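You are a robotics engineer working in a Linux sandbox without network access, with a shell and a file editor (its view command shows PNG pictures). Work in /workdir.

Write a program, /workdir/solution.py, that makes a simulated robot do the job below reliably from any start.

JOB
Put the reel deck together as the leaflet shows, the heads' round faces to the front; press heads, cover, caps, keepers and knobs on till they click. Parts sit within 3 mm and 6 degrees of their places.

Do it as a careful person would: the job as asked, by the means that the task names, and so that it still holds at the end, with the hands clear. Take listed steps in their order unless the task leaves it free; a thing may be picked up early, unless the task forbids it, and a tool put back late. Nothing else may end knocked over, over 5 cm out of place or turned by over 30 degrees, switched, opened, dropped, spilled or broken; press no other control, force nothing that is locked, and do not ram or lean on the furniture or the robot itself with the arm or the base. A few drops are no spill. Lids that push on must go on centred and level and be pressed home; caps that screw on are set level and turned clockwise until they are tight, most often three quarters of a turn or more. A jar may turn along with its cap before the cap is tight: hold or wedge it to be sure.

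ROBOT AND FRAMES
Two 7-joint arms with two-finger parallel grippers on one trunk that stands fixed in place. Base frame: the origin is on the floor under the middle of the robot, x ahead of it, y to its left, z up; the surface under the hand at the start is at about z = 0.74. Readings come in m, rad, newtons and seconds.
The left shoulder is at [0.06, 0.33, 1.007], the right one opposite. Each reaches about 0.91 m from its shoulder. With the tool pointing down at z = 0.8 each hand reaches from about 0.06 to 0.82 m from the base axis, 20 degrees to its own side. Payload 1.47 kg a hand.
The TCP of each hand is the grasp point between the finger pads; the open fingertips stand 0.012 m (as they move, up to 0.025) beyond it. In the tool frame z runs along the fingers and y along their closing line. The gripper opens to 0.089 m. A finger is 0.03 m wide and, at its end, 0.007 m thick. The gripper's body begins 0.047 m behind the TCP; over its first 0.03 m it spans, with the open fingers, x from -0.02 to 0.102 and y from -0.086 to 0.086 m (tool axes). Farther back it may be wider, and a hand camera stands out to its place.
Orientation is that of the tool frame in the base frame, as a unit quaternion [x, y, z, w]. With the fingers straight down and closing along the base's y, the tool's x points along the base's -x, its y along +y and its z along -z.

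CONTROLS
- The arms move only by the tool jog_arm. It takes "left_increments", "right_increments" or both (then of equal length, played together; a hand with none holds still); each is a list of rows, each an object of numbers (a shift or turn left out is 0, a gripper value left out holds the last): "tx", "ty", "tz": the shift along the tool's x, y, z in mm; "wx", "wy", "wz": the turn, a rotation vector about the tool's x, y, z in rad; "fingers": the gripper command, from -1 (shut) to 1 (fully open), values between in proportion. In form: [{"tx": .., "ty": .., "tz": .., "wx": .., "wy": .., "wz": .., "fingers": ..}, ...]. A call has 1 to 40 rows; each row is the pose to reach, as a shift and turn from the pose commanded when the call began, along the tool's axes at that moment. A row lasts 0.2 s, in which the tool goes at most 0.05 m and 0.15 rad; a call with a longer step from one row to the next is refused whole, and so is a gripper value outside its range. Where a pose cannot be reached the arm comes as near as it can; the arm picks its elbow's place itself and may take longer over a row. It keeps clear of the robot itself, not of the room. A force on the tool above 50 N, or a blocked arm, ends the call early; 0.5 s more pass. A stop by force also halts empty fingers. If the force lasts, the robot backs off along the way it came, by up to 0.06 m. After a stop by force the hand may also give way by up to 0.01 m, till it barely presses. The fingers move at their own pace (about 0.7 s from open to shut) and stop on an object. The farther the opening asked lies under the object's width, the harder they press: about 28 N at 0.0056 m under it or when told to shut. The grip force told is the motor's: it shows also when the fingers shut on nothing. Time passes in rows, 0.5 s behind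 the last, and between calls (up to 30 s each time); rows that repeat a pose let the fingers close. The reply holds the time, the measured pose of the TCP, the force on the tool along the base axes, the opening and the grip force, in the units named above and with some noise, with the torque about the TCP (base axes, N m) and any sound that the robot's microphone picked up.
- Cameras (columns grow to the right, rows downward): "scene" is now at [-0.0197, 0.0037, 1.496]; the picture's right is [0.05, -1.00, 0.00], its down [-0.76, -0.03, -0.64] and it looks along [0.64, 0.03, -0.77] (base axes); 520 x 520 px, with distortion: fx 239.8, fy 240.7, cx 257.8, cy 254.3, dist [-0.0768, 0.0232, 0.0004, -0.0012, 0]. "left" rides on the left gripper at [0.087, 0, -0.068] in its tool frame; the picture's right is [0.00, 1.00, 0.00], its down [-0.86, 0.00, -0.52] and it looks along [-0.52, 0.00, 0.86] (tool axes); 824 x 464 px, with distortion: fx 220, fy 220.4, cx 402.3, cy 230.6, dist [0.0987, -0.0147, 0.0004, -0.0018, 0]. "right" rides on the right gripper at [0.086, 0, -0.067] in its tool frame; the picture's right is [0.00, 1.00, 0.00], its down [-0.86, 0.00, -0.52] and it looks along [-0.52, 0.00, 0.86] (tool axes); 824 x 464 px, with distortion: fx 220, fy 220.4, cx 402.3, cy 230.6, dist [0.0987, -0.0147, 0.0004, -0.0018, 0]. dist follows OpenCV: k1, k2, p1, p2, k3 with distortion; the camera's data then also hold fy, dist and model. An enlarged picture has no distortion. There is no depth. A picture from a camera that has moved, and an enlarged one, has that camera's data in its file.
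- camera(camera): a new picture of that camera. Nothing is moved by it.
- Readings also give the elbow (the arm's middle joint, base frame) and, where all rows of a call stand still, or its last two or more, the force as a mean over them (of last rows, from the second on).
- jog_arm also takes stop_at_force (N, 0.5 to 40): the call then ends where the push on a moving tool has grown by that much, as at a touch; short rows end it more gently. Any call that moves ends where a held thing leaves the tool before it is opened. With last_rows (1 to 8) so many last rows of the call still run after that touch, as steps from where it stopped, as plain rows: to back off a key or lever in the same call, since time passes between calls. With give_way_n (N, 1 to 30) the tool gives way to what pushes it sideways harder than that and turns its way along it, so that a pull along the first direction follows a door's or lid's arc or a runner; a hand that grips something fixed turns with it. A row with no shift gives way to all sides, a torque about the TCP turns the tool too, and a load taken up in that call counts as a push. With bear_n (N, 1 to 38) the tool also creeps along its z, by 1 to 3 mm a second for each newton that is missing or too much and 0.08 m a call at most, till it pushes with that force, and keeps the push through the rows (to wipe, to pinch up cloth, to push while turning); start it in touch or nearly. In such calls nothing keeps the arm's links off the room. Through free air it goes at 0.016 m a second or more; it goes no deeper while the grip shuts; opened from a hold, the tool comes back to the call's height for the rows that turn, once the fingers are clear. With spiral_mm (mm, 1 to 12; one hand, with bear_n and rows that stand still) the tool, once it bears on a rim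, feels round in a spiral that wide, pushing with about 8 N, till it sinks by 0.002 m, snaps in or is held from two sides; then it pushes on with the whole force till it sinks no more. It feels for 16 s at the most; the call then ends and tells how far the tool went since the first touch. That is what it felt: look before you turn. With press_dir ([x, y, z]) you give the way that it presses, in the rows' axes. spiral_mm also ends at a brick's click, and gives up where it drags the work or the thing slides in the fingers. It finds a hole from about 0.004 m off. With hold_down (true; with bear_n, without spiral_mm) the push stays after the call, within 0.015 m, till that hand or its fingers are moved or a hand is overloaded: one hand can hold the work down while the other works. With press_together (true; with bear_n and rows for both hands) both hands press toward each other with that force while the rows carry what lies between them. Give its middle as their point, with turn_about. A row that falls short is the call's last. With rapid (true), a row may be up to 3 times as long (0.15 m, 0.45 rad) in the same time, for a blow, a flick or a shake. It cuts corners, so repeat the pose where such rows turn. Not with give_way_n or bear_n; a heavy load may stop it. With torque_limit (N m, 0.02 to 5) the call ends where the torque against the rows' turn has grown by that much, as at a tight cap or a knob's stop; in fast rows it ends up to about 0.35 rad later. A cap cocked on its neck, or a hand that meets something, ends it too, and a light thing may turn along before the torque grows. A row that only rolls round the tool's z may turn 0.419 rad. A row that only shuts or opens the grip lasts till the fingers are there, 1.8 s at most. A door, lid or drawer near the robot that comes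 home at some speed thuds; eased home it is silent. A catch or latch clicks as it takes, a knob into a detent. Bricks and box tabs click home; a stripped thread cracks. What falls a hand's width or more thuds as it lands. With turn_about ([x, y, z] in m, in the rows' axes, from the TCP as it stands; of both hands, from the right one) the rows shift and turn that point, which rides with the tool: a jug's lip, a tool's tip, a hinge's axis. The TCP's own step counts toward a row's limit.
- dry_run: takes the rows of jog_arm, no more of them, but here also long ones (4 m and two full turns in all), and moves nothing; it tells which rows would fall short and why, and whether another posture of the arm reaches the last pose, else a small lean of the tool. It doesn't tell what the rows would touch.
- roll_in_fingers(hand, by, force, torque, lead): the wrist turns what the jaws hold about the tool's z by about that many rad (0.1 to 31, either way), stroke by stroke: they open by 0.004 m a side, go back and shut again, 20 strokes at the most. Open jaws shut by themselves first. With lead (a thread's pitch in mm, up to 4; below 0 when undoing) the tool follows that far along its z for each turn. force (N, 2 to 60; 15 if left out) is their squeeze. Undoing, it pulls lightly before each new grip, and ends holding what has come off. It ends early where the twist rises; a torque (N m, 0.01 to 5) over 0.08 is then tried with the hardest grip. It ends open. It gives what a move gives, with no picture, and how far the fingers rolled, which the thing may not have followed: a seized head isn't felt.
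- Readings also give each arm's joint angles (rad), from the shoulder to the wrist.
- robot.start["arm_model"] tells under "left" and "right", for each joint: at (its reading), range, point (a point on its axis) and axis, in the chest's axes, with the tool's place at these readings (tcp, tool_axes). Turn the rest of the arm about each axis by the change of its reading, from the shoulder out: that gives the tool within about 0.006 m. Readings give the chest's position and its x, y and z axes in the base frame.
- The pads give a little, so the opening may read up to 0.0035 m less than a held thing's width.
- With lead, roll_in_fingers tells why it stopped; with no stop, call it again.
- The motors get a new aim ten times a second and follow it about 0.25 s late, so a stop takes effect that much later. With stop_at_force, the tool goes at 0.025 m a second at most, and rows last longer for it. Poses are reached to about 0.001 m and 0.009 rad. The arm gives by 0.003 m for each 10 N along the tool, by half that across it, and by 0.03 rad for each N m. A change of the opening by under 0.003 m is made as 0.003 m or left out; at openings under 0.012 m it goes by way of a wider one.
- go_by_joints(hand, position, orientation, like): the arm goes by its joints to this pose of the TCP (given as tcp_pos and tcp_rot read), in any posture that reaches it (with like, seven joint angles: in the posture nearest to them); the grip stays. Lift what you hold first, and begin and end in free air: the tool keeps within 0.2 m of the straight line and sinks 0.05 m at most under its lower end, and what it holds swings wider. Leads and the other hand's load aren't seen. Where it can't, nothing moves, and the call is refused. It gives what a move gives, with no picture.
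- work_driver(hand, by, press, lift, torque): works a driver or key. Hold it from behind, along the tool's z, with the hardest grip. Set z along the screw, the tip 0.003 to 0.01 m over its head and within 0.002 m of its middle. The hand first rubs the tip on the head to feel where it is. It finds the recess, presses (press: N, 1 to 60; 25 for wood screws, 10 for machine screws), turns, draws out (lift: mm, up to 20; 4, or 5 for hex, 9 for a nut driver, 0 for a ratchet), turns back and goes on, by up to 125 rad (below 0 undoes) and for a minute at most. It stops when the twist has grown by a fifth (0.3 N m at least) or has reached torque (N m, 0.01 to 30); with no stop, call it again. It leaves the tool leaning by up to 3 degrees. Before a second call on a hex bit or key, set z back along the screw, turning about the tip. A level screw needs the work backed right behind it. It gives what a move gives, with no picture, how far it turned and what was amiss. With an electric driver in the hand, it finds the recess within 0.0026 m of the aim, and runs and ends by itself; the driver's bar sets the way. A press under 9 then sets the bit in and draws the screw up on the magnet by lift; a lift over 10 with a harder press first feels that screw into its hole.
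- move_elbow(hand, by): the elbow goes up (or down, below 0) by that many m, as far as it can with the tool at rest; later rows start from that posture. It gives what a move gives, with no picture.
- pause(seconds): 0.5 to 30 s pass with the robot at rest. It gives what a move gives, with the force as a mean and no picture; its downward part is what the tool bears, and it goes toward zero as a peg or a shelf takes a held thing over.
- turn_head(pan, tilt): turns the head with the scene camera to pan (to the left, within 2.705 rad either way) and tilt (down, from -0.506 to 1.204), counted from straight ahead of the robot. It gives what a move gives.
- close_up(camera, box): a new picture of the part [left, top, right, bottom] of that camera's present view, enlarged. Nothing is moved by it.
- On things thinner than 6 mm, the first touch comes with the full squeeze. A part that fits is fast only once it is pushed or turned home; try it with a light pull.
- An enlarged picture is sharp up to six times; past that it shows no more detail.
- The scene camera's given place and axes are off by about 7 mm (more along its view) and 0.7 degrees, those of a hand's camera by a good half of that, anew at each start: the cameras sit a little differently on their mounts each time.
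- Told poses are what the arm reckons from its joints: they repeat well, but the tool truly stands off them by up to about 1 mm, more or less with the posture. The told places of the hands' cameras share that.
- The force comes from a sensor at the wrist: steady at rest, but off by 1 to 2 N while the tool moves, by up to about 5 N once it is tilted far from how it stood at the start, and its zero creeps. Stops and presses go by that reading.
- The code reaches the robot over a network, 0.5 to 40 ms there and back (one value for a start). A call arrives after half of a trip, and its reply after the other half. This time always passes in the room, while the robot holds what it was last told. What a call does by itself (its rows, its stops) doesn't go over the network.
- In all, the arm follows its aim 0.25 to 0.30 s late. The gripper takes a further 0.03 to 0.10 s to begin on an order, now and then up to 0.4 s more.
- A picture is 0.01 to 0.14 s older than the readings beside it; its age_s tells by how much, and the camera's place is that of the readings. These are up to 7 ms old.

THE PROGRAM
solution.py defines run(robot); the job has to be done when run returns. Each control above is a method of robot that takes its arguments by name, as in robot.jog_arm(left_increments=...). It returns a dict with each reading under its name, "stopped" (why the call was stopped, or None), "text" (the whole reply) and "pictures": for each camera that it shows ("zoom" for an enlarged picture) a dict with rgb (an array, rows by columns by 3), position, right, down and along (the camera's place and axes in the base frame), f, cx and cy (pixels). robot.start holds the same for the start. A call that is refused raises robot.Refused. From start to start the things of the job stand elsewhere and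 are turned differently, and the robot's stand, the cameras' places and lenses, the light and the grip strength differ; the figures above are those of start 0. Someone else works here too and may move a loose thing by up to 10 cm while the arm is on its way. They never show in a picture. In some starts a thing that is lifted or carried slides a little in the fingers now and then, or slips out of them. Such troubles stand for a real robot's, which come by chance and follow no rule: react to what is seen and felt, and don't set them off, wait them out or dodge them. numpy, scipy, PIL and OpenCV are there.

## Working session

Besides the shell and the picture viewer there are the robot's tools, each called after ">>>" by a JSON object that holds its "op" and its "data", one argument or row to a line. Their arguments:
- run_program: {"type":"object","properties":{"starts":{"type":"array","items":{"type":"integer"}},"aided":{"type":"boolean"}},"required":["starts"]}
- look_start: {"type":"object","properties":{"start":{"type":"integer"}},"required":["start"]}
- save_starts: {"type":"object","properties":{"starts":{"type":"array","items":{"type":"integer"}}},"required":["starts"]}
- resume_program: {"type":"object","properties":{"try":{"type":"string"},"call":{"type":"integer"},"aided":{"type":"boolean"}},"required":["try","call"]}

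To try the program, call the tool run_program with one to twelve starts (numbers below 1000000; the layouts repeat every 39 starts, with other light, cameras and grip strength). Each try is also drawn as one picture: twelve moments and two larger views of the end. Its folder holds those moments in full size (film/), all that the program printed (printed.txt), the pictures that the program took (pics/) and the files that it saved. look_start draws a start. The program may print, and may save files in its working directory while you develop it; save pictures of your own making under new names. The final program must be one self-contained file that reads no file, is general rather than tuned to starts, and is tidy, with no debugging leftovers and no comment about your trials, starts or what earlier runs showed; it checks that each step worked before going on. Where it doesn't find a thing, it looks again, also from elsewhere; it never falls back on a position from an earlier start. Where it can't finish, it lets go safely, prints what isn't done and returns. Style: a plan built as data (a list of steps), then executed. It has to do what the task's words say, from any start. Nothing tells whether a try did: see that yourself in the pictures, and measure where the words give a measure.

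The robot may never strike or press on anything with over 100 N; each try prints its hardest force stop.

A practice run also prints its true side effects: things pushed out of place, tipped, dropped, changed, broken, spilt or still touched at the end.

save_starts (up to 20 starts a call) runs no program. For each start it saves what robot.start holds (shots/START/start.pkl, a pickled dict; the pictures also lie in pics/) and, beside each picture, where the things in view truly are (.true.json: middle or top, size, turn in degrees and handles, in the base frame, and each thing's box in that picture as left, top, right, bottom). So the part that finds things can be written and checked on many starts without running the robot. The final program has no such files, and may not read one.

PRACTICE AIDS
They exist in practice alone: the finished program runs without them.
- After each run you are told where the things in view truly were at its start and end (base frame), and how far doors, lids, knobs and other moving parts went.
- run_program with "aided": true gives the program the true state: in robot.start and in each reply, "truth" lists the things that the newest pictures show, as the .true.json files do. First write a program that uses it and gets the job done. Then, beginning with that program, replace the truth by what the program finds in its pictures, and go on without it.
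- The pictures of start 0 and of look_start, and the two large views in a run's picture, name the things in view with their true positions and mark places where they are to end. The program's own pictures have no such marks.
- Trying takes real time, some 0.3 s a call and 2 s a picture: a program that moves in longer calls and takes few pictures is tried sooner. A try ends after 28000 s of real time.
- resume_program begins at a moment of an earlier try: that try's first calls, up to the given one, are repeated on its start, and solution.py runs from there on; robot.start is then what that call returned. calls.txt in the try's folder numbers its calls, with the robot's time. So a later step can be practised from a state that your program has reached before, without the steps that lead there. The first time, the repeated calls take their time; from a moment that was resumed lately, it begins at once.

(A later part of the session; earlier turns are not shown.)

```bash
cd /workdir; cat off.py; cat t13.py; ls runs; ls runs/011_start0 | head -30; cat dev/e4.py | head -150
```

```text
import glob,pickle,json,sys
exec(''.join(open(f).read() for f in sorted(glob.glob('/workdir/src/[0-9]*.py'))))
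np.set_printoptions(precision=2,suppress=True,linewidth=170)
def told(p):
    T=np.eye(4); T[:3,:3]=Rotation.from_matrix(np.c_[p['right'],p['down'],p['along']]).as_matrix(); T[:3,3]=np.array(p['position'])*1000; return T
def corr(x): return shift(*x[:3])@turn(*x[3:6])
def pic(p,x=np.zeros(6)):
    q=Picture(np.ascontiguousarray(p['rgb']),p['f'],(p['cx'],p['cy']),told(p)@corr(x)); q.told=told(p); q.raw=p; return q
def loadj(d):
    out=[]
    for f in sorted(glob.glob(d+'/pics/*_zoom.json')):
        p=json.load(open(f)); p['rgb']=cv2.imread(f[:-4]+'png')[:,:,::-1]; out.append(p)
    return out
def draw(p,items,s=1,gain=1.3,col=(0,255,0),crop=None):
    im=cv2.resize(np.clip(p.rgb*gain,0,255).astype(np.uint8),None,fx=s,fy=s,interpolation=cv2.INTER_CUBIC if s>=1 else cv2.INTER_AREA)
    for sh,T in items:
        i,uv,n=p.outline(sh,T)
        for u in (uv+.5)*s-.5: cv2.circle(im,tuple(np.round(u*8).astype(int)),7,col,-1,cv2.LINE_AA,3)
    if crop is not None:
        c,w,h=crop; u=(p.project(c)*s); im=cv2.getRectSubPix(im,(w,h),(float(round(u[0]))+.5*(w%2==0),float(round(u[1]))+.5*(h%2==0)))
    return im[::-1,::-1]
def sheet(ims,cols,name='v/a.png'):
    h=max(i.shape[0] for i in ims); w=max(i.shape[1] for i in ims); M=np.zeros((h*((len(ims)+cols-1)//cols),w*cols,3),np.uint8)
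    for k,i in enumerate(ims): M[k//cols*h:k//cols*h+i.shape[0],k%cols*w:k%cols*w+i.shape[1]]=i
    cv2.imwrite(name,M[:,:,::-1])
def dimfit(build,d,free,groups,reaches,gsig,vsig=(.3,.3,.3,.12,.12,.12),dsig=3.):
    """groups: list of [pose, pictures]; refines dims, group poses and per-view camera offsets"""
    d=dict(d); views=[(gi,p) for gi,(T,ps) in enumerate(groups) for p in ps]
    base=[p.pose.copy() for _,p in views]; T0=[g[0] for g in groups]
    nd,ng,nv=len(free),len(groups),len(views); d0=np.array([d[k] for k in free],float)+1e-3
    x=np.zeros(nd+6*ng+6*nv); sig=np.r_[[dsig]*nd,np.tile(gsig,ng),np.tile(vsig,nv)]
    for reach in reaches:
        for k,v in zip(free,d0+x[:nd]): d[k]=v
        S=build(d); dP=[]
        for k in free:
            for e in (1e-4,-1e-4):
                S2=build(dict(d,**{k:d[k]+e}))
                if len(S2.point)==len(S.point): break
            dP.append((S2.point-S.point)/e)
        Js,Ms,Ws=[],[],[]
        for vi,(gi,p) in enumerate(views):
            a,b=nd+6*gi,nd+6*ng+6*vi
            T=moved(T0[gi],x[a:a+6]); p.pose=moved(base[vi],x[b:b+6]); groups[gi][0]=T
            i,uv,n=p.outline(S,T)
            if len(i)<5: continue
            sc=p.f/np.linalg.norm(apply(T,S.point[i]).mean(0)-p.pose[:3,3])
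            off,cl=p.nearest_edges(uv,n,max(1.5,reach*sc)); goal=uv+off[:,None]*n
            f=lambda P,T,C:((p.pixels(apply(inv(C)@T,P))-goal)*n).sum(1)/sc
            m=f(S.point[i],T,p.pose); J=np.zeros((len(i),len(x)),np.float32)
            for k in range(nd): J[:,k]=(f(S.point[i]+.01*dP[k][i],T,p.pose)-m)/.01
            for k,e in enumerate(np.eye(6)*.01):
                J[:,a+k]=(f(S.point[i],moved(T,e),p.pose)-m)/.01; J[:,b+k]=(f(S.point[i],T,moved(p.pose,e))-m)/.01
            Js.append(J);Ms.append(m);Ws.append(cl)
        J,m,cl=np.concatenate(Js).astype(float),np.concatenate(Ms),np.concatenate(Ws); st=np.zeros(len(x))
        for wd in (.7*reach,.4*reach,.3*reach):
            w=cl/(1+((m+J@st)/wd)**2)**2/(3*wd)**2
            st=-np.linalg.solve(J.T@(w[:,None]*J)+np.diag(sig**-2.),J.T@(w*m)+x/sig**2)
        x=x+st
    print('support',np.mean(cl*np.exp(-((m+J@st)/reach)**2)).round(3),{k:round(float(d[k]),2) for k in free})
    return d,x[nd+6*ng:].reshape(-1,6)
STARTS=[1,2,4,5,9,12,13,15,17,20,22,23]
def data(s):
    D=pickle.load(open(f'/workdir/runs/010_start{s}/data.pkl','rb')); V=[]
    for v in D['views']:
        p=Picture(cv2.imdecode(v['png'],1),v['f'],v['centre'],v['told'].copy()); p.__dict__.update({k:v[k] for k in v if k not in('png','centre')})
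        if v['hand'] is not None: p.own=[(fingers(v['width']),v['hand'])]; p.hidden_by=list(p.own)
        V.append(p)
    return V,D['things']
def caldata(s):
    V,th=data(s); C=pickle.load(open('/workdir/cal10.pkl','rb'))[s]
    for p in V:
        if p.side: p.pose=p.told@C[p.side][0]; p.white=np.float32(C[p.side][2])
        else: p.pose=p.told@C['scene']; p.white=np.float32(C['scene_white'])
    D=C['left'][1]; P=[V[0]]+V[3:7]; F=C['scene']
    x,sup=fit(lambda x:[(p,p.told@F@corr(x),DECK,D) for p in P],[5,5,8,1,1,1],[4,3,2,1.5,1,1])
    for p in V[:9]: p.pose=p.told@F@corr(x)
    return V,th,D
BY={k.name:k for k in KIT}
def bench(s,deck):
    B=Bench(deck); B.ground.z,B.rails.z,B.middle,B.leaflet,L=pickle.load(open(f'/workdir/v/bench{s}.pkl','rb'))
    B.loose=[Thing(BY[n],T,sc) for n,T,sc in L]; return B
class FakeRobot:
    def __init__(self,s): self.start=pickle.load(open(f'/workdir/shots/{s}/start.pkl','rb'))
exec(open('off.py').read())
import time
def desc(T): return '(%d,%d,%d y%d t%d)'%(*T[:3,3],heading(T[:,0]),np.degrees(np.arcsin(T[2,0])))
C=pickle.load(open('cal10.pkl','rb'))
for s in map(int,sys.argv[1:]):
    B=bench(s,C[s]['left'][1]); rig=Rig(FakeRobot(s)); line=[]; t00=time.time()
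    for f in B.loose:
        if f.tilt<6 or f.tilt>174: f.pose=placed(swing(f.pose[:3,2],UP*np.sign(f.pose[2,2]))@f.pose,f.pose[:3,3])
    for st in PLAN:
        seat=apply(B.deck,st.seat); f=min((f for f in B.loose if f.part is st.part),key=lambda f:np.linalg.norm(f.middle-seat))
        for k in range(4):
            t0=time.time(); m=Planner(B,rig.arms,f).best(st)
            if m is None: print(s,st.part.name,'NONE',f.tilt,f.middle); break
            txt='%s %s tilt %d: %s %s -> %s lift %.1f cost %.1f %.1fs'%(s,st.part.name,f.tilt,m.arm.side,desc(m.start@m.hold),desc(m.end@m.hold),m.lift,m.cost,time.time()-t0)
            if not m.mounts or k or m.cost>4.5 or len(sys.argv)==2: print(txt,'' if m.mounts else 'STOP lean %d'%angle(m.end[:3,2],UP))
            else: line.append('%.1f'%m.cost)
            if m.mounts: break
            ax=m.end[:3,2]; r=UP if ax[2]>.7 else unit(ax*[1,1,0]); mid=Thing(f.part,m.end).middle
            f.pose=set_on(f.part,swing(ax,r)@m.end,np.r_[mid[:2],B.floor(mid)])
        B.loose.remove(f); B.done.append(st)
    print(s,'costs',' '.join(line),'%.0fs'%(time.time()-t00))
002_start0
004_start1
004_start10
004_start11
004_start12
004_start2
004_start3
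004_start4
004_start5
004_start6
004_start7
004_start8
004_start9
005_start0
006_start0
007_start0
008_start0
009_start0
010_start1
010_start12
010_start13
010_start15
010_start17
010_start2
010_start20
010_start22
010_start23
010_start4
010_start5
010_start9
011_start0
011_start2
calls.txt
film
film.png
log.txt
pics
printed.txt
solution.py

def fly(arm, T):
    q, c = arm.chain.solve(T); assert np.isfinite(c[0]), pz(T)
    arm.swing_to(T, q[0])

def calibrate(rig, arm, deck):
    s = arm.sign; P = []
    pts = apply(deck, np.c_[oblong(200, 290), np.zeros(4)])
    for yaw, tilt in [(-160, 5), (-90, 10), (-20, 25), (50, 40), (100, 10)]:
        fly(arm, arm.facing(apply(deck, [-15, 0, 0]), 250, tool(s * yaw, tilt)))
        P.append(arm.look(pts))
    x, sup = fit(lambda x: [(p, p.told @ shift(*x[:3]) @ turn(*x[3:6]), DECK, moved(deck, x[6:])) for p in P], [6] * 3 + [1] * 3 + [2, 2, 1, .1, .1, 1], [8, 6, 5, 4, 3, 2, 1.5, 1, .7, .5, .5])
    log('cal', x, sup)
    arm.camera.fix = shift(*x[:3]) @ turn(*x[3:6]); return moved(deck, x[6:])

def place(rig, arm, deck, step, guess, yaw, yaw2, low, done):
    part = step.part; log('=====', part.name)
    G = shift(z=low + fingertip(part.width)) @ tool(0)
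    pose = guess @ turn(z=0)
    def hand(pose, yaw): return placed(tool(yaw), apply(pose, G[:3, 3]))
    arm.jog(placed(arm.pose, [*arm.pose[:2, 3], 940]), width=part.width + 8)
    fly(arm, placed(tool(yaw), [*pose[:2, 3], 940]))
    arm.jog(shift(z=35) @ hand(pose, yaw), rest=1)
    p = arm.look(apply(pose, part.shape.point))
    pose, sup = fit_pose([p], part.shape, pose, (2.5, 2, 1.5, 1, .6, .4, .4), (3, 3, .2, .3, .3, 5)); log('seen', pz(pose), sup)
    if not part.round: yaw += (heading(pose[:, 0]) - yaw + 45) % 90 - 45
    arm.jog(shift(z=12) @ hand(pose, yaw), hand(pose, yaw), step=12, rest=1)
    log('off', arm.pose[:3, 3] - hand(pose, yaw)[:3, 3])
    arm.grip(0)
    held = inv(arm.pose) @ pose
    arm.jog(placed(arm.pose, [*arm.pose[:2, 3], 940]))
    seat = deck @ shift(*step.seat)
    def goal(z, deck):
        s = deck @ shift(*step.seat[:2], z)
        T = s @ inv(held)
        if part.round: T = s @ turn(z=yaw2 - heading(T[:, 0])) @ inv(held)
        return T
    fly(arm, placed(goal(0, deck), [*goal(0, deck)[:2, 3], 940]))
    arm.jog(goal(step.entry + 6, deck), rest=1)
    p = arm.look(np.r_[around(apply(arm.pose @ held, [0, 0, 10]), 25), around(seat[:3, 3], 45), apply(arm.pose @ held, part.shape.point)])
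    pose2, sup = fit_pose([p], part.shape, p.hand @ held, (2, 1.5, 1, .6, .4, .4, .3), (3, 3, 3, 3, 3, 3))
    log('in hand free', pz(inv(p.hand) @ pose2) - pz(held), sup)
    pose2, sup = fit_pose([p], part.shape, p.hand @ held, (2, 1.5, 1, .6, .4, .4, .3), (3, 3, .15, 1, 1, 3))
    log('in hand', (inv(p.hand) @ pose2)[:3, 3] - held[:3, 3], turn_of(pose2 @ inv(p.hand @ held)), sup)
    held = inv(p.hand) @ pose2
    p.hidden_by += [(part.shape, pose2)] + done
    deck2, sup = fit_pose([p], DECK, deck, (1.5, 1, .6, .4, .3), (1, 1, .5, .1, .1, .3))
    log('deck', apply(deck2, step.seat) - apply(deck, step.seat), turn_of(deck2 @ inv(deck)), sup)
    arm.jog(goal(step.entry + 2, deck2), rest=1)
    log('off', arm.pose[:3, 3] - goal(step.entry + 2, deck2)[:3, 3])
    foot = lambda: apply(inv(deck2) @ arm.pose @ held, [0, 0, 0]) - step.seat
    r = arm.jog(goal(step.seat[2] - 2, deck2), step=3, stop_at_force=6); log('foot', foot())
    if foot()[2] > step.entry - step.seat[2] - 1.5:
        r = arm.jog(arm.pose, rest=2, bear_n=10, spiral_mm=2); log('foot', foot())
        r = arm.jog(goal(step.seat[2] - 2, deck2), step=3, stop_at_force=6); log('foot', foot())
    if part.clicks:
        for f in (10, 15, 20, 28):
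            r = arm.jog(arm.pose, rest=4, bear_n=f); log('foot', foot())
            if 'click' in r['text']: break
    p = arm.look(around(apply(arm.pose @ held, [0, 0, 10]), 30))
    arm.grip(arm.width + 5)
    arm.jog(shift(z=35) @ arm.pose, rest=1)
    p = arm.look(np.r_[around(apply(seat, [0, 0, 10]), 30), apply(seat, part.shape.point)])
    p.hidden_by += done
    pose, sup = fit_pose([p], part.shape, deck2 @ shift(*step.seat), (3, 2, 1.5, 1, .6, .4, .4), (.2, .2, 5, 1, 1, 1)); log('ends', pz(inv(deck2) @ pose)[:3] - step.seat, sup)
    done.append((part.shape, pose))

def run(robot):
    rig = Rig(robot); L, R = rig.arms
    park = lambda a: (a.jog(placed(a.pose, [*a.pose[:2, 3], max(960, a.pose[2, 3])])), fly(a, placed(tool(0), [300, 550 * a.sign, 1050])))
    deck = shift(590.5, 15, 795) @ turn(z=-.6); done = []
    park(L); dR = calibrate(rig, R, deck)
    place(rig, R, dR, PLAN[2], shift(531.5, -276.5, 751), 0, 0, 21, done)
    place(rig, R, dR, PLAN[3], shift(448, -351, 749) @ turn(z=1), 90, 90, 12, done)
    park(R); dL = calibrate(rig, L, deck)
    place(rig, L, dL, PLAN[5], shift(487, 416, 749), -90, -90, 1.5, done)
    place(rig, L, dL, PLAN[8], shift(500, 332, 749), -120, -90, 3, done)
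    place(rig, L, dL, PLAN[10], shift(656.5, 218, 749), -90, -90, 2.5, done)
    place(rig, L, dL, PLAN[12], shift(646, 369.5, 749), -90, -90, 13, done)
    place(rig, L, dL, PLAN[14], shift(591.5, 270, 749), -90, -90, 4, done)
    place(rig, L, dL, PLAN[16], shift(515, 295, 749), -100, -120, 4, done)
```

```bash
cd /workdir; head -c 14000 runs/011_start0/log.txt
```

```text
   #1 3.0 go_ l  [299.9, 550.2, 1050.1] F [0.1, 0.0, -0.3] w88.7 q [-0.8, -0.5, 0.0, 2.3, 0.0, 1.4, -0.8] 
   #2 6.2 go_ r  [300.2, -550.0, 1049.9] F [0.1, 0.1, 0.1] w88.7 q [-0.8, -0.5, 0.0, 2.3, 0.0, 1.4, -0.8] 
   #3 pic scene
   #4 pic scene
   #5 pic scene
   #6 pic scene
   #7 pic scene
   #8 pic scene
   #9 pic scene
   #10 pic scene
   #11 pic scene
   #12 13.1 go_ l  [570.6, -19.4, 959.1] F [-0.1, 0.0, -0.1] w88.7 q [0.7, 0.7, -0.0, 1.1, -0.1, 1.5, 2.5] 
   #13 13.9 jog l  [570.5, -19.1, 959.0] F [-0.2, -0.2, -0.3] w88.7 q [0.7, 0.7, -0.0, 1.1, -0.1, 1.5, 2.5] 
   #14 pic left
   #15 15.4 go_ l  [490.1, -67.9, 924.9] F [-0.3, -1.1, -0.8] w88.7 q [1.0, 0.5, -0.0, 1.6, -0.7, 1.3, 2.0] 
   #16 16.2 jog l  [490.2, -68.2, 924.5] F [-0.1, -0.5, -1.1] w88.7 q [1.0, 0.5, -0.0, 1.6, -0.7, 1.3, 2.0] 
   #17 pic left
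   #18 18.8 go_ l  [511.2, 19.6, 951.9] F [-0.2, -0.2, -0.6] w88.7 q [0.6, 0.1, -0.0, 2.1, -0.2, 0.6, 0.5] 
   #19 19.5 jog l  [511.3, 19.3, 951.8] F [-0.1, -0.1, -0.5] w88.7 q [0.6, 0.1, -0.0, 2.1, -0.2, 0.6, 0.5] 
   #20 pic left
   #21 22.3 go_ l  [563.7, 31.3, 958.7] F [0.0, -0.1, -0.1] w88.7 q [0.4, 0.3, 0.1, 1.7, 0.2, 1.1, -1.2] 
   #22 23.0 jog l  [563.9, 31.4, 959.0] F [0.1, 0.1, 0.0] w88.7 q [0.4, 0.3, 0.1, 1.7, 0.2, 1.1, -1.2] 
   #23 pic left
   #24 25.2 go_ l  [560.8, 5.2, 960.9] F [0.0, -0.1, -0.2] w88.7 q [0.6, 0.4, 0.0, 1.5, -0.0, 1.2, -2.3] 
   #25 25.9 jog l  [560.7, 5.2, 960.7] F [-0.1, 0.1, -0.3] w88.7 q [0.6, 0.4, 0.0, 1.5, -0.0, 1.2, -2.3] 
   #26 pic left
cal left [-0.63, 3.7, -2.45, 0.18, 0.59, -0.64, -1.5, 1.08, -1.0, -0.04, -0.08, -0.59] 0.44
   #27 29.3 go_ l  [299.3, 549.8, 1049.9] F [0.0, 0.1, -0.1] w88.7 q [-0.8, -0.5, 0.0, 2.3, 0.0, 1.4, -0.7] 
   #28 33.5 go_ r  [576.2, 41.1, 958.3] F [0.1, -0.1, -0.3] w88.7 q [0.7, 0.7, 0.0, 1.0, -0.1, 1.5, 2.3] 
   #29 34.2 jog r  [576.2, 41.0, 958.2] F [0.0, -0.2, -0.2] w88.7 q [0.7, 0.7, 0.0, 1.0, -0.1, 1.5, 2.3] 
   #30 pic right
   #31 35.7 go_ r  [502.7, 89.4, 923.1] F [-0.4, -0.4, 0.1] w88.7 q [1.0, 0.6, -0.0, 1.4, -0.7, 1.3, 2.0] 
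   #32 36.5 jog r  [502.3, 88.9, 923.0] F [-0.2, -0.3, 0.1] w88.7 q [1.0, 0.6, -0.0, 1.4, -0.7, 1.3, 2.0] 
   #33 pic right
   #34 39.0 go_ r  [523.6, 1.6, 951.3] F [-0.3, 0.0, 0.0] w88.7 q [0.6, 0.1, 0.0, 2.0, -0.2, 0.7, 0.5] 
   #35 39.8 jog r  [523.8, 1.3, 951.3] F [-0.4, 0.2, 0.0] w88.7 q [0.6, 0.1, 0.0, 2.0, -0.2, 0.7, 0.5] 
   #36 pic right
   #37 42.5 go_ r  [575.5, -10.0, 957.6] F [-0.1, 0.2, -0.1] w88.7 q [0.5, 0.4, 0.1, 1.6, 0.1, 1.1, -1.1] 
   #38 43.3 jog r  [575.4, -9.9, 957.7] F [-0.3, 0.4, 0.3] w88.7 q [0.5, 0.4, 0.1, 1.6, 0.1, 1.1, -1.1] 
   #39 pic right
   #40 45.4 go_ r  [572.7, 16.5, 960.0] F [-0.1, 0.0, -0.1] w88.7 q [0.6, 0.5, 0.0, 1.3, -0.0, 1.3, -2.3] 
   #41 46.2 jog r  [572.8, 16.3, 959.9] F [0.0, 0.0, 0.2] w88.7 q [0.6, 0.5, 0.0, 1.3, -0.0, 1.3, -2.3] 
   #42 pic right
cal right [-0.84, 2.72, -9.41, 0.2, -0.31, -0.43, -1.97, 0.16, 1.28, -0.07, -0.02, 0.32] 0.42
scene [-0.14, 1.3, 20.52, 0.71, -0.63, -0.01] 0.53
survey [590.41, 15.85, 795.28, -0.12, -0.04, 0.1] 
      reel platter 0.90 t1 [ 689. -221.  755.] 
      reel platter 0.89 t1 [654. 219. 755.] 
      empty reel 0.80 t0 [ 656. -356.  760.] 
      full reel 0.75 t0 [642. 370. 760.] 
      head cover 0.66 t2 [ 451. -347.  760.] 
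      roller cap 0.87 t1 [497. 332. 755.] 
      pinch roller 0.86 t1 [476. 230. 756.] 
      reel keeper 0.85 t4 [589. 270. 758.] 
      reel keeper 0.84 t2 [ 573. -187.  758.] 
      guide roller 0.82 t1 [483. 415. 756.] 
      roller cap 0.81 t1 [523. 383. 755.] 
      black knob 0.75 t1 [512. 295. 758.] 
      erase head 0.73 t89 [ 539. -384.  758.] 
      roller cap 0.73 t0 [520. 448. 755.] 
      play head 0.72 t1 [ 537. -279.  763.] 
      black knob 0.71 t1 [432. 451. 758.] 
      record head 0.68 t91 [ 553. -243.  758.] 
      guide roller 0.62 t33 [636. 459. 751.]
===== erase head (-57, 36, 0.7) cpu 48
   #43 77.5 jog r  [572.8, 16.4, 960.0] F [0.2, 0.2, -0.1] w25.6 q [0.6, 0.5, 0.0, 1.3, -0.0, 1.3, -2.3] 
   #44 79.3 go_ r  [567.6, -430.6, 845.3] F [-0.1, 0.1, -0.4] w25.6 q [-0.3, 0.5, 0.0, 1.7, 0.2, 1.2, -2.5] 
   #45 80.1 jog r  [567.8, -430.2, 845.4] F [0.2, 0.5, -0.1] w25.6 q [-0.3, 0.5, 0.0, 1.7, 0.2, 1.2, -2.5] 
   #46 pic right
guesses 0.88/87 0.87/86 0.87/86 0.87/87 0.87/87 0.80/88
   #47 83.1 jog r  [540.4, -390.7, 851.1] F [0.1, 0.1, 0.0] w25.6 q [-0.1, 0.2, -0.0, 2.2, -0.2, 0.7, -2.0] 
   #48 84.7 jog r  [540.5, -390.7, 851.0] F [-0.1, -0.1, 0.2] w25.6 q [-0.1, 0.2, -0.0, 2.2, -0.2, 0.7, -2.0] 
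   #49 pic right
study 0.78 89.13 [535.42, -383.77, 757.29] [-3.46, 0.06, -0.86] [np.float64(0.78), np.float64(0.63), np.float64(0.63)]
plan right (533,-366,781 y97 t-29) -> (411,27,771 y-60 t59) hold [22.94, -0.0, 31.24] lift 0.00 cost 4.57 False
   #50 96.0 jog r  [534.0, -367.2, 815.4] F [0.5, -0.6, 0.0] w25.6 q [0.2, 0.3, -0.1, 2.2, -0.7, 0.8, -1.1] 
   #51 96.8 jog r  [534.1, -366.6, 815.1] F [0.8, 0.0, 0.0] w25.6 q [0.2, 0.3, -0.1, 2.2, -0.7, 0.8, -1.1] 
   #52 pic right
hover 0.85 90.77 [0.09, -0.22, -0.42] [-1.55, -0.84, 0.33]
   #53 97.9 jog r  [533.1, -366.0, 798.3] F [0.5, 0.5, -0.5] w25.6 q [0.2, 0.3, -0.1, 2.2, -0.8, 0.8, -1.0] 
   #54 98.8 jog r  [534.2, -366.9, 800.1] F [0.5, 0.2, -0.1] w25.6 q [0.2, 0.3, -0.1, 2.2, -0.8, 0.8, -1.0] 
   #55 99.8 jog r  [533.1, -366.9, 800.1] F [0.6, 0.2, 0.1] w25.6 q [0.2, 0.3, -0.1, 2.2, -0.8, 0.8, -1.0] 
   #56 100.7 jog r  [534.4, -365.7, 798.9] F [0.6, 0.1, 0.1] w25.6 q [0.2, 0.3, -0.1, 2.2, -0.8, 0.8, -1.0] 
   #57 102.5 jog r stop_a=5 [532.6, -366.8, 781.5] F [0.4, -0.1, -0.1] w25.6 q [0.2, 0.4, -0.1, 2.2, -0.8, 0.7, -1.0] 
at grasp [-0.72, -0.23, 0.62]
   #58 103.4 jog r  [532.6, -366.8, 781.4] F [0.6, -0.2, -0.1] w20.3 q [0.2, 0.4, -0.1, 2.2, -0.8, 0.7, -1.0] 
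   #59 104.4 jog r  [532.2, -367.2, 799.5] F [0.7, 0.1, -0.4] w20.3 q [0.2, 0.3, -0.1, 2.2, -0.8, 0.8, -1.0] 
   #60 105.8 jog r  [533.4, -366.2, 906.7] F [0.8, -0.1, -0.4] w20.3 q [0.2, 0.1, -0.1, 2.2, -0.6, 1.0, -1.2] 
   REFUSED go_by_joints go_by_joints was refused: it found no way there; nothing moved
SETBACK go_by_joints was refused: it found no way there; nothing moved
   #62 106.5 jog r  [532.9, -366.0, 926.3] F [0.8, 0.0, -0.8] w20.3 q [0.2, 0.1, -0.1, 2.1, -0.6, 1.0, -1.2] 
   #63 107.7 jog r  [533.6, -367.3, 797.7] F [0.8, -0.3, 0.4] w19.6 q [0.2, 0.3, -0.1, 2.2, -0.8, 0.8, -1.0] 
   #64 108.3 jog r  [533.2, -367.1, 797.0] F [0.7, -0.3, -0.2] w0.0 q [0.2, 0.3, -0.1, 2.2, -0.8, 0.8, -1.0] stopped in row 1 (right hand): the held thing left the tool; the commanded pose is now the measured one
   #65 109.4 jog r  [533.2, -367.0, 797.0] F [0.8, 0.0, -0.1] w25.9 q [0.2, 0.3, -0.1, 2.2, -0.8, 0.8, -1.0] 
   #66 110.6 jog r  [533.4, -367.2, 836.8] F [0.8, 0.0, -0.2] w25.9 q [0.2, 0.2, -0.1, 2.2, -0.7, 0.8, -1.1] 
   #67 112.4 go_ r  [299.9, -549.7, 1050.3] F [0.3, 0.4, 0.0] w25.9 q [-0.8, -0.5, 0.0, 2.3, 0.0, 1.4, -0.8] 
   #68 pic scene
   #69 pic scene
   #70 pic scene
   #71 pic scene
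   #72 pic scene
   #73 pic scene
   #74 pic scene
   #75 pic scene
   #76 pic scene
survey [598.22, 16.26, 795.0, -0.01, -0.06, 0.18] 
      reel platter 0.90 t1 [654. 219. 755.] 
      reel platter 0.90 t0 [ 689. -220.  755.] 
      empty reel 0.79 t0 [ 656. -356.  761.] 
      full reel 0.74 t0 [642. 370. 760.] 
      head cover 0.67 t0 [ 451. -348.  760.] 
      roller cap 0.87 t2 [497. 332. 755.] 
      pinch roller 0.85 t0 [476. 230. 756.] 
      reel keeper 0.85 t4 [588. 270. 758.] 
      reel keeper 0.84 t4 [ 573. -187.  758.] 
      guide roller 0.83 t1 [483. 415. 756.] 
      roller cap 0.82 t1 [523. 383. 755.] 
      black knob 0.75 t1 [512. 295. 758.] 
      black knob 0.74 t2 [432. 451. 758.] 
      play head 0.72 t1 [ 537. -279.  763.] 
      erase head 0.71 t90 [ 543. -385.  758.] 
      roller cap 0.70 t1 [520. 448. 755.] 
      record head 0.66 t91 [ 552. -240.  758.] 
      guide roller 0.62 t33 [635. 459. 752.]
   #77 144.8 jog r  [300.2, -550.0, 1050.2] F [0.0, 0.5, -0.3] w25.9 q [-0.8, -0.5, 0.0, 2.3, 0.0, 1.4, -0.8] 
   #78 146.6 go_ r  [496.5, -413.7, 844.5] F [-0.2, 0.2, -0.4] w25.9 q [-0.3, 0.0, 0.1, 2.5, 0.6, 0.4, -1.3] 
   #79 147.3 jog r  [496.4, -414.0, 844.8] F [-0.4, 0.2, -0.4] w25.9 q [-0.3, 0.0, 0.1, 2.5, 0.6, 0.4, -1.3] 
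   #80 pic right
guesses 0.86/88 0.85/89 0.84/87 0.84/87 0.82/91 0.82/85
   #81 149.3 jog r  [532.9, -390.2, 851.5] F [0.2, 0.4, -0.1] w25.9 q [-0.1, 0.3, 0.0, 2.0, -0.1, 1.0, -0.5] 
   #82 150.1 jog r  [532.9, -389.4, 851.2] F [0.3, 0.2, -0.4] w25.9 q [-0.1, 0.3, 0.0, 2.0, -0.1, 1.0, -0.5] 
   #83 pic right
study 0.75 87.85 [539.95, -384.3, 758.5] [-2.79, 0.69, 0.64] [np.float64(0.75), np.float64(0.62), np.float64(0.63)]
plan right (541,-367,783 y99 t-27) -> (403,7,771 y0 t59) hold [24.24, -0.0, 31.99] lift 0.00 cost 7.97 False
   #84 162.2 jog r  [532.9, -389.4, 851.3] F [0.2, -0.1, -0.2] w25.9 q [-0.1, 0.3, 0.0, 2.0, -0.1, 1.0, -0.5] 
   #85 163.7 go_ r  [546.5, -366.2, 838.4] F [0.5, -0.1, -0.4] w25.9 q [0.1, 0.3, -0.0, 2.0, -0.6, 1.0, -1.2] 
   #86 164.6 jog r  [546.9, -366.8, 819.2] F [0.6, -0.2, -0.1] w25.9 q [0.1, 0.4, -0.0, 2.0, -0.6, 1.0, -1.2] 
   #87 165.4 jog r  [546.6, -366.8, 819.2] F [0.7, -0.4, -0.3] w25.9 q [0.1, 0.4, -0.0, 2.0, -0.6, 1.0, -1.2] 
   #88 pic right
hover 0.75 91.21 [-0.66, -0.56, -0.42] [-3.69, 3.44, 0.96]
plan right (543,-368,784 y102 t-30) -> (399,7,769 y0 t59) hold [27.54, -0.0, 29.28] lift 0.00 cost 8.82 False
   #89 175.8 jog r  [550.7, -368.4, 819.3] F [0.6, -0.3, -0.3] w25.9 q [0.2, 0.4, -0.0, 2.0, -0.6, 1.1, -1.2] 
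   #90 176.6 jog r  [550.3, -368.3, 819.1] F [0.8, -0.2, -0.5] w25.9 q [0.2, 0.4, -0.0, 2.0, -0.6, 1.1, -1.2] 
   #91 pic right
hover 0.85 91.38 [-0.36, -0.08, -0.21] [-0.44, 2.91, -0.69]
   #92 177.6 jog r  [548.7, -368.0, 803.0] F [1.0, -0.2, -0.6] w25.9 q [0.2, 0.5, -0.0, 1.9, -0.6, 1.1, -1.2] 
   #93 178.6 jog r  [548.5, -368.1, 803.8] F [0.7, -0.4, -0.5] w25.9 q [0.2, 0.5, -0.0, 1.9, -0.6, 1.1, -1.2] 
   #94 179.5 jog r  [548.3, -368.0, 803.8] F [0.7, -0.2, -0.8] w25.9 q [0.2, 0.5, -0.0, 1.9, -0.6, 1.1, -1.2] 
   #95 181.3 jog r stop_a=5 [544.8, -368.0, 784.3] F [1.0, -0.3, -0.1] w25.9 q [0.2, 0.5, -0.0, 1.9, -0.6, 1.1, -1.2] 
at grasp [0.39, 0.47, -0.06]
   #96 182.2 jog r  [544.5, -368.5, 784.2] F [0.8, -0.7, -0.4] w20.0 q [0.2, 0.5, -0.0, 1.9, -0.6, 1.1, -1.2] 
   #97 183.2 jog r  [547.7, -368.5, 803.8] F [0.8, -0.2, -0.8] w20.0 q [0.2, 0.5, -0.0, 1.9, -0.6, 1.1, -1.2] 
   #98 184.8 jog r  [547.9, -368.1, 944.5] F [0.8, -0.2, -0.8] w20.0 q [0.2, 0.3, 0.0, 1.8, -0.5, 1.4, -1.4] 
   REFUSED go_by_joints go_by_joints was refused: it found no way there; nothing moved
SETBACK go_by_joints was refused: it found no way there; nothing moved
   #100 185.5 jog r  [547.8, -368.6, 964.0] F [1.0, -0.6, -0.6] w20.0 q [0.2, 0.3, 0.0, 1.8, -0.5, 1.4, -1.4] 
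   #101 186.7 go_ r  [544.6, -368.5, 819.5] F [1.2, -0.3, -0.7] w20.0 q [0.2, 0.4, -0.0, 1.9, -0.6, 1.1, -1.2] 
   #102 187.6 jog r  [544.8, -368.0, 800.2] F [0.9, -0.4, -0.6] w20.0 q [0.1, 0.5, -0.0, 1.9, -0.6, 1.1, -1.2] 
   #103 188.4 jog r  [544.3, -368.3, 799.6] F [0.9, -0.4, -0.5] w20.0 q [0.1, 0.5, -0.0, 1.9, -0.6, 1.1, -1.2] 
   #104 pic right
load 0.69 [ 0.74  0.35 -0.02] [-0.3 -0.  -0. ] 0.79 [ 0.73 -0.21 -1.1 ] [ 0.8  1.2 -0.5] tool [0.15, 0.75, -0.31] 
   #105 189.4 jog r  [543.6, -368.9, 790.3] F [0.9, -0.2, -0.7] w20.0 q [0.1, 0.5, -0.0, 1.9, -0.6, 1.1, -1.2] 
   #106 190.3 jog r  [543.8, -369.5, 789.3] F [0.8, -0.3, -0.7] w20.0 q [0.1, 0.5, -0.0, 1.9, -0.6, 1.1, -1.2] 
   #107 191.3 jog r  [543.9, -369.1, 790.2] F [0.7, -0.5, -0.7] w20.0 q [0.1, 0.5, -0.0, 1.9, -0.6, 1.1, -1.2] 
   #108 192.2 jog r  [543.9, -369.0, 790.2] F [0.9, -0.2, -0.8] w20.0 q [0.1, 0.5, -0.0, 1.9, -0.6, 1.1, -1.2] 
   #109 193.4 jog r stop_a=3 [542.9, -369.3, 784.6] F [0.6, -0.3, -0.3] w20.0 q [0.1, 0.5, -0.0, 1.9, -0.6, 1.1, -1.2] 
set down [-0.76, -0.3, 0.2]
   #110 194.3 jog r  [542.9, -369.3, 784.5] F [0.7, -0.3, -0.3] w26.5 q [0.1, 0.5, -0.0, 1.9, -0.6, 1.1, -1.2] 
   #111 195.5 jog r  [542.9, -368.6, 824.4] F [0.7, -0.6, -0.5] w26.5 q [0.1, 0.4, -0.0, 1.9, -0.6, 1.1, -1.2] 
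   #112 196.5 jog r  [543.4, -368.9, 844.0] F [0.9, -0.4, -0.5] w26.5 q [0.1, 0.4, 0.0, 1.9, -0.6, 1.2, -1.3] 
   #113 198.3 go_ r  [299.8, -549.7, 1049.9] F [0.0, -0.1, -0.3] w26.5 q [-0.8, -0.5, 0.0, 2.3, 0.0, 1.4, -0.7] 
   #114 pic scene
   #115 pic scene
   #116 pic scene
   #117 pic scene
   #118 pic scene
   #119 pic scene
   #120 pic scene
   #121 pic scene
   #122 pic scene
survey [598.22, 16.26, 795.0, -0.01, -0.06, 0.18] 
      reel platter 0.90 t1 [654. 219. 755.] 
      reel platter 0.90 t0 [ 689. -220.  755.] 
      empty reel 0.79 t0 [ 656. -356.  761.] 
      full reel 0.74 t0 [642. 370. 760.] 
      head cover 0.68 t0 [ 451. -347.  760.] 
      roller cap 0.87 t2 [497. 332. 755.] 
      pinch roller 0.86 t0 [476. 230. 756.] 
      reel keeper 0.85 t4 [589. 270. 758.] 
      reel keeper 0.84 t3 [ 573. -187.  758.] 
      guide roller 0.82 t1 [483. 415. 756.] 
      roller cap 0.82 t1 [523. 383. 755.] 
      black knob 0.75 t0 [512. 295. 758.] 
      black knob 0.74 t2 [432. 451. 758.] 
      play head 0.72 t1 [ 537. -279.  763.] 
      roller cap 0.69 t1 [520. 448. 755.] 
      record head 0.65 t91 [ 552. -240.  758.] 
      guide roller 0.62 t33 [635. 459. 752.] 
      erase head 0.60 t87 [ 540. -384.  760.]
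   #123 230.6 jog r  [300.1, -549.7, 1049.9] F [0.2, -0.4, -0.3] w26.5 q [-0.8, -0.5, 0.0, 2.3, 0.0, 1.4, -0.8] 
   #124 232.4 go_ r  [493.9, -412.2, 846.8] F [-0.7, -0.2, 0.1] w26.5 q [-0.4, -0.0, 0.1, 2.5, 0.6, 0.4, -1.3] 
   #125 233.1 jog r  [493.6, -413.2, 846.7] F [-0.5, 0.0, -0.3] w26.5 q [-0.4, -0.0, 0.1, 2.5, 0.6, 0.4, -1.3] 
   #126 pic right
guesses 0.86/88 0.86/88 0.84/89 0.82/89 0.81/85 0.81/89
   #127 235.4 jog r  [531.6, -391.6, 851.1] F [0.4, 0.0, -0.6] w26.5 q [-0.2, 0.3, 0.1, 2.0, -0.2, 1.0, -0.5] 
   #128 236.1 jog r  [531.5, -391.1, 851.1] F [0.1, -0.3, -0.4] w26.5 q [-0.2, 0.3, 0.1, 2.0, -0.2, 1.0, -0.5] 
   #129 pic right
study 0.74 91.12 [537.25, -385.
```

View /workdir/start0/pics/000_scene.png

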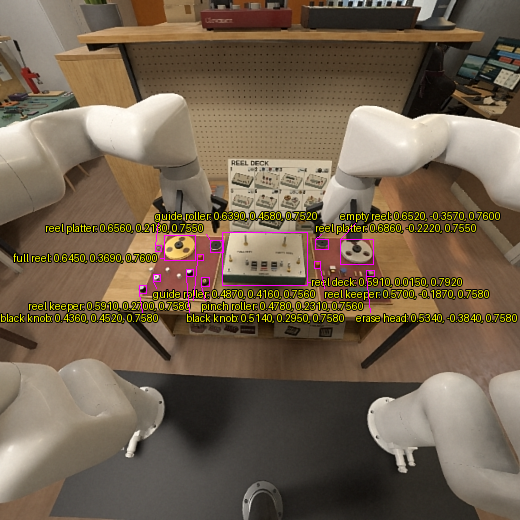

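```bash
cd /workdir; grep -v '^      ' runs/011_start2/log.txt | grep -v 'pic scene' | sed -n 33,100p | cut -c1-190; head -c 1500 runs/011_start2/calls.txt; cat runs/011_start2/printed.txt
```

```text
   #41 45.5 jog r  [662.2, -41.1, 957.9] F [0.2, -0.2, 0.0] w88.8 q [0.5, 0.6, 0.0, 1.3, -0.2, 1.2, -2.3] 
   #42 pic right
cal right [1.78, 0.96, -4.67, -0.06, -0.12, -0.16, -0.11, -0.43, -1.12, 0.01, 0.0, -0.16] 0.49
scene [-7.93, 3.22, 1.79, 0.1, 0.6, 0.28] 0.51
survey [709.0, -49.34, 794.22, 0.0, 0.16, -0.17] 
===== erase head (-57, 36, 0.7) cpu 44
   #43 76.8 jog r  [662.2, -41.2, 957.9] F [0.0, 0.0, -0.1] w25.5 q [0.5, 0.6, 0.0, 1.3, -0.2, 1.2, -2.3] 
   #44 83.0 go_ r  [665.3, -433.5, 849.5] F [0.1, 0.1, 0.1] w25.5 q [-0.0, 0.9, -0.1, 1.0, -0.1, 1.5, 2.5] 
   #45 83.8 jog r  [665.4, -433.2, 849.5] F [0.0, 0.0, 0.1] w25.5 q [-0.0, 0.9, -0.1, 1.0, -0.1, 1.5, 2.5] 
   #46 pic right
guesses 0.87/84 0.87/84 0.86/89 0.86/89 0.78/85 0.78/85
   #47 87.0 jog r  [627.2, -456.6, 858.8] F [0.2, -0.1, -0.3] w25.5 q [-0.3, 0.4, 0.0, 1.9, 0.2, 0.7, 2.3] 
   #48 88.5 jog r  [626.1, -457.8, 859.0] F [0.2, -0.1, -0.1] w25.5 q [-0.3, 0.4, 0.0, 1.9, 0.2, 0.7, 2.3] 
   #49 pic right
study 0.79 91.89 [619.16, -459.15, 757.15] [2.09, -0.77, -0.59] [np.float64(0.79), np.float64(0.67), np.float64(0.67)]
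plan right (637,-454,782 y16 t-31) -> (507,-57,771 y30 t59) hold [24.24, -0.0, 31.99] lift 0.00 cost 6.99 False
   #50 99.0 jog r  [626.2, -457.6, 858.9] F [0.1, 0.2, 0.0] w25.5 q [-0.3, 0.4, 0.0, 1.9, 0.2, 0.7, 2.3] 
   #51 102.7 go_ r  [638.0, -454.7, 835.6] F [0.3, 0.1, -0.2] w25.5 q [-0.1, 1.2, 0.0, 0.5, -0.2, 2.0, -0.4] 
   #52 104.5 jog r  [637.2, -455.5, 815.8] F [0.1, -0.1, 0.3] w25.5 q [-0.1, 1.2, 0.0, 0.6, -0.2, 1.9, -0.4] 
   #53 105.2 jog r  [637.1, -455.5, 815.7] F [0.1, -0.1, 0.2] w25.5 q [-0.1, 1.2, 0.0, 0.6, -0.2, 1.9, -0.4] 
   #54 pic right
hover 0.82 90.73 [0.15, -0.19, -1.19] [-0.99, -1.47, -0.68]
   #55 106.2 jog r  [637.6, -454.3, 800.4] F [0.1, -0.2, 0.0] w25.5 q [-0.1, 1.2, -0.0, 0.7, -0.2, 1.8, -0.4] 
   #56 107.2 jog r  [636.7, -454.9, 800.7] F [0.2, -0.2, 0.2] w25.5 q [-0.1, 1.1, -0.0, 0.8, -0.2, 1.7, -0.4] 
   #57 108.3 jog r  [637.7, -455.0, 800.8] F [-0.2, 0.0, 0.1] w25.5 q [-0.1, 1.2, -0.0, 0.7, -0.2, 1.8, -0.4] 
   #58 109.2 jog r  [636.1, -455.0, 800.5] F [0.1, -0.1, 0.0] w25.5 q [-0.1, 1.1, -0.0, 0.8, -0.2, 1.7, -0.4] 
   #59 111.1 jog r stop_a=5 [637.8, -454.4, 782.1] F [0.0, -0.1, -0.1] w25.5 q [-0.1, 1.2, -0.0, 0.8, -0.2, 1.7, -0.4] 
at grasp [0.86, 0.01, -0.07]
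   #60 112.9 jog r  [637.4, -454.4, 782.2] F [1.1, 0.1, 1.8] w19.9 q [-0.1, 1.2, -0.0, 0.8, -0.2, 1.7, -0.4] 
   #61 113.9 jog r  [637.4, -454.3, 800.1] F [0.1, 0.0, 0.1] w19.9 q [-0.1, 1.1, -0.0, 0.7, -0.2, 1.8, -0.4] 
   #62 115.3 jog r  [634.4, -454.0, 893.8] F [0.1, -0.1, 0.0] w19.9 q [-0.1, 1.2, -0.1, 0.4, -0.1, 2.0, -0.5] right hand out of reach, approached as far as the arm can: row 3 (row 3: the arm
   REFUSED go_by_joints go_by_joints was refused: it found no way there; nothing moved
SETBACK go_by_joints was refused: it found no way there; nothing moved
   #64 116.0 jog r  [633.2, -453.8, 903.3] F [0.4, 0.1, -0.2] w19.9 q [-0.1, 1.2, -0.1, 0.4, -0.1, 2.1, -0.5] right hand out of reach, approached as far as the arm can: row 1 (row 1: the arm
   #65 117.4 jog r  [637.3, -454.0, 796.6] F [0.0, -0.3, -0.5] w19.9 q [-0.1, 1.1, -0.0, 0.8, -0.2, 1.7, -0.4] 
   #66 118.1 jog r  [637.5, -453.9, 797.4] F [0.0, -0.2, -0.1] w19.9 q [-0.1, 1.1, -0.0, 0.8, -0.2, 1.7, -0.4] 
   #67 pic right
load 0.44 [-0.17 -0.17  0.  ] [ 0.1 -0.1  0.1] 0.81 [ -3.4   -1.49 -13.66] [  5.8 -22.8  -0.3] tool [-0.18, 0.12, 0.1] SLID
   #68 119.0 jog r  [637.0, -453.4, 795.2] F [0.0, -0.2, 0.0] w19.9 q [-0.1, 1.4, -0.1, 0.4, -0.1, 1.9, -0.4] right hand out of reach, approached as far as the arm can: row 1 (row 1: the arm
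   #69 119.8 jog r  [637.1, -453.3, 795.6] F [0.1, 0.0, 0.0] w19.9 q [-0.1, 1.4, -0.1, 0.4, -0.1, 1.9, -0.4] right hand out of reach, approached as far as the arm can: row 1 (row 1: the arm 
   #70 120.5 jog r  [637.1, -453.3, 795.6] F [0.1, -0.1, -0.1] w19.9 q [-0.1, 1.4, -0.1, 0.4, -0.1, 1.9, -0.4] right hand out of reach, approached as far as the arm can: row 1 (row 1: the ar
   #71 121.3 jog r  [637.1, -453.3, 795.5] F [-0.1, -0.1, -0.1] w19.9 q [-0.1, 1.4, -0.1, 0.4, -0.1, 1.9, -0.4] right hand out of reach, approached as far as the arm can: row 1 (row 1: the a
   #72 122.8 jog r  [637.1, -453.3, 795.5] F [-0.1, -0.1, 0.1] w26.3 q [-0.1, 1.4, -0.1, 0.4, -0.1, 1.9, -0.4] 
   #73 124.1 jog r  [635.7, -452.7, 835.8] F [0.0, -0.1, 0.4] w26.3 q [-0.1, 1.3, -0.2, 0.4, -0.1, 2.0, -0.5] 
   #74 126.9 go_ r  [299.3, -549.9, 1049.7] F [0.3, 0.0, -0.1] w26.3 q [-0.8, -0.5, 0.0, 2.3, 0.0, 1.4, -0.7] 
survey [709.0, -49.34, 794.22, 0.0, 0.16, -0.17] 
   #84 159.4 jog r  [300.3, -549.9, 1050.0] F [0.2, -0.1, -0.1] w26.3 q [-0.8, -0.5, 0.0, 2.3, 0.0, 1.4, -0.7] 
   #85 161.3 go_ r  [559.9, -452.2, 849.1] F [0.3, -0.2, -0.1] w26.3 q [-0.3, 0.2, 0.0, 2.3, 0.3, 0.3, -0.5] 
   #86 162.1 jog r  [559.7, -452.2, 849.4] F [0.1, -0.2, 0.0] w26.3 q [-0.3, 0.2, 0.0, 2.4, 0.3, 0.3, -0.5] 
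   #87 pic right
guesses 0.83/88 0.83/88 0.80/88 0.79/86 0.79/86 0.78/86
   #88 164.4 jog r  [611.0, -452.2, 855.6] F [0.0, 0.1, 0.2] w26.3 q [-0.2, 0.6, -0.1, 1.6, -0.0, 1.2, -0.2] 
   #89 165.1 jog r  [610.9, -452.1, 855.3] F [0.0, -0.1, 0.1] w26.3 q [-0.2, 0.6, -0.1, 1.6, -0.0, 1.2, -0.2] 
   #90 pic right
study 0.80 89.35 [617.11, -456.15, 756.41] [2.61, -1.7, -1.33] [np.float64(0.8), np.float64(0.65), np.float64(0.65)]
plan right (630,-446,784 y6 t-28) -> (500,-172,769 y0 t59) hold [27.54, -0.0, 29.28] lift 0.00 cost 8.27 False
   #91 176.2 jog r  [627.6, -440.7, 819.3] F [0.2, -0.2, -0.3] w26.3 q [0.0, 0.9, -0.1, 1.1, -0.2, 1.5, -0.2] 
   #92 177.0 jog r  [627.6, -440.6, 819.2] F [0.3, -0.1, 0.0] w26.3 q [0.0, 0.9, -0.1, 1.1, -0.2, 1.5, -0.2] 
   #93 pic right
hover 0.84 90.63 [-0.15, -0.31, -1.12] [-2.72, 0.64, 0.31]
   #94 178.0 jog r  [630.1, -441.7, 803.0] F [0.1, 0.0, 0.1] w26.3 q [0.0, 1.0, -0.1, 1.1, -0.3, 1.6, -0.2] 
   #95 179.0 jog r  [630.1, -441.9, 803.4] F [0.0, 0.1, 0.0] w26.3 q [0.0, 1.0, -0.1, 1.1, -0.3, 1.6, -0.2] 
   #96 179.9 jog r  [628.8, -442.1, 804.2] F [0.1, 0.0, -0.1] w26.3 q [0.0, 1.0, -0.1, 1.1, -0.3, 1.6, -0.2] 
   #97 180.9 jog r  [629.0, -442.0, 803.5] F [0.1, 0.1, -0.1] w26.3 q [0.0, 1.0, -0.1, 1.1, -0.3, 1.5, -0.2] 
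   #98 182.6 jog r stop_a=5 [630.4, -446.0, 784.0] F [0.1, -0.1, 0.0] w26.3 q [0.0, 1.0, -0.1, 1.1, -0.3, 1.5, -0.2] 
at grasp [0.03, -0.05, -0.38]
   #99 183.6 jog r  [630.4, -446.1, 784.1] F [0.2, -0.3, 0.5] w19.9 q [0.0, 1.0, -0.1, 1.1, -0.3, 1.5, -0.2] 
   #100 184.5 jog r  [629.9, -442.0, 803.6] F [0.1, -0.1, -0.4] w19.9 q [0.0, 1.0, -0.1, 1.1, -0.3, 1.6, -0.2] 
1 2.8 s go_by_joints
2 6.0 s go_by_joints
3 6.0 s close_up
4 7.5 s close_up
5 7.5 s close_up
6 7.6 s close_up
7 7.6 s close_up
8 7.6 s close_up
9 7.7 s close_up
10 7.7 s close_up
11 7.7 s close_up
12 12.7 s go_by_joints
13 13.5 s jog_arm
14 13.5 s close_up
15 15.5 s go_by_joints
16 16.3 s jog_arm
17 16.3 s close_up
18 18.6 s go_by_joints
19 19.4 s jog_arm
20 19.4 s close_up
21 22.1 s go_by_joints
22 22.9 s jog_arm
23 22.9 s close_up
24 24.7 s go_by_joints
25 25.4 s jog_arm
26 25.4 s close_up
27 28.5 s go_by_joints
28 32.5 s go_by_joints
29 33.2 s jog_arm
30 33.3 s close_up
31 35.1 s go_by_joints
32 35.8 s jog_arm
33 35.9 s close_up
34 38.5 s go_by_joints
35 39.3 s jog_arm
36 39.3 s close_up
37 41.8 s go_by_joints
38 42.6 s jog_arm
39 42.6 s close_up
40 44.7 s go_by_joints
41 45.5 s jog_arm
42 45.5 s close_up
43 76.8 s jog_arm
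44 83.0 s go_by_joints
45 83.8 s jog_arm
46 83.8 s close_up
47 87.0 s jog_arm
48 88.5 s jog_arm
49 88.5 s close_up
50 99.0 s jog_arm
51 102.7 s go_by_joints
52 104.5 s jog_arm
53 105.2 s jog_arm
54 105.2 s close_up
55 106.2 s jog_arm
56 107.2 s jog_arm
57 108.3 s jog_arm
58 109.2 s jog_arm
59 111.1 s jog_arm
60 112.9 s jog_arm
61 113.9 s jog_arm
62 115.3 s jog_arm
63 116.0 s jog_arm
64 117.4 s jog_arm
65 118.1 s jog_arm
66 118.1 s close_up
67 119.0 s jog_arm
68 119.8 s jog_arm
69 120.5 s jog_arm
70 121.3 s jog_arm
71 122.8 s jog_arm
72 124.1 s jog_arm
73 126.9 s go_by_joints
74 127.0 s close_up
75 128.2 s close_up
76 128.2 s close_up
77 128.3 s close_up
Stopped: go_by_joints was refused: it found no way there; nothing moved. Not mounted: erase head, record head, play head, head cover, pinch roller, guide roller, guide roller, roller cap, roller cap, roller cap, reel platter, reel platter, full reel, empty reel, reel keeper, reel keeper, black knob, black knob.
```

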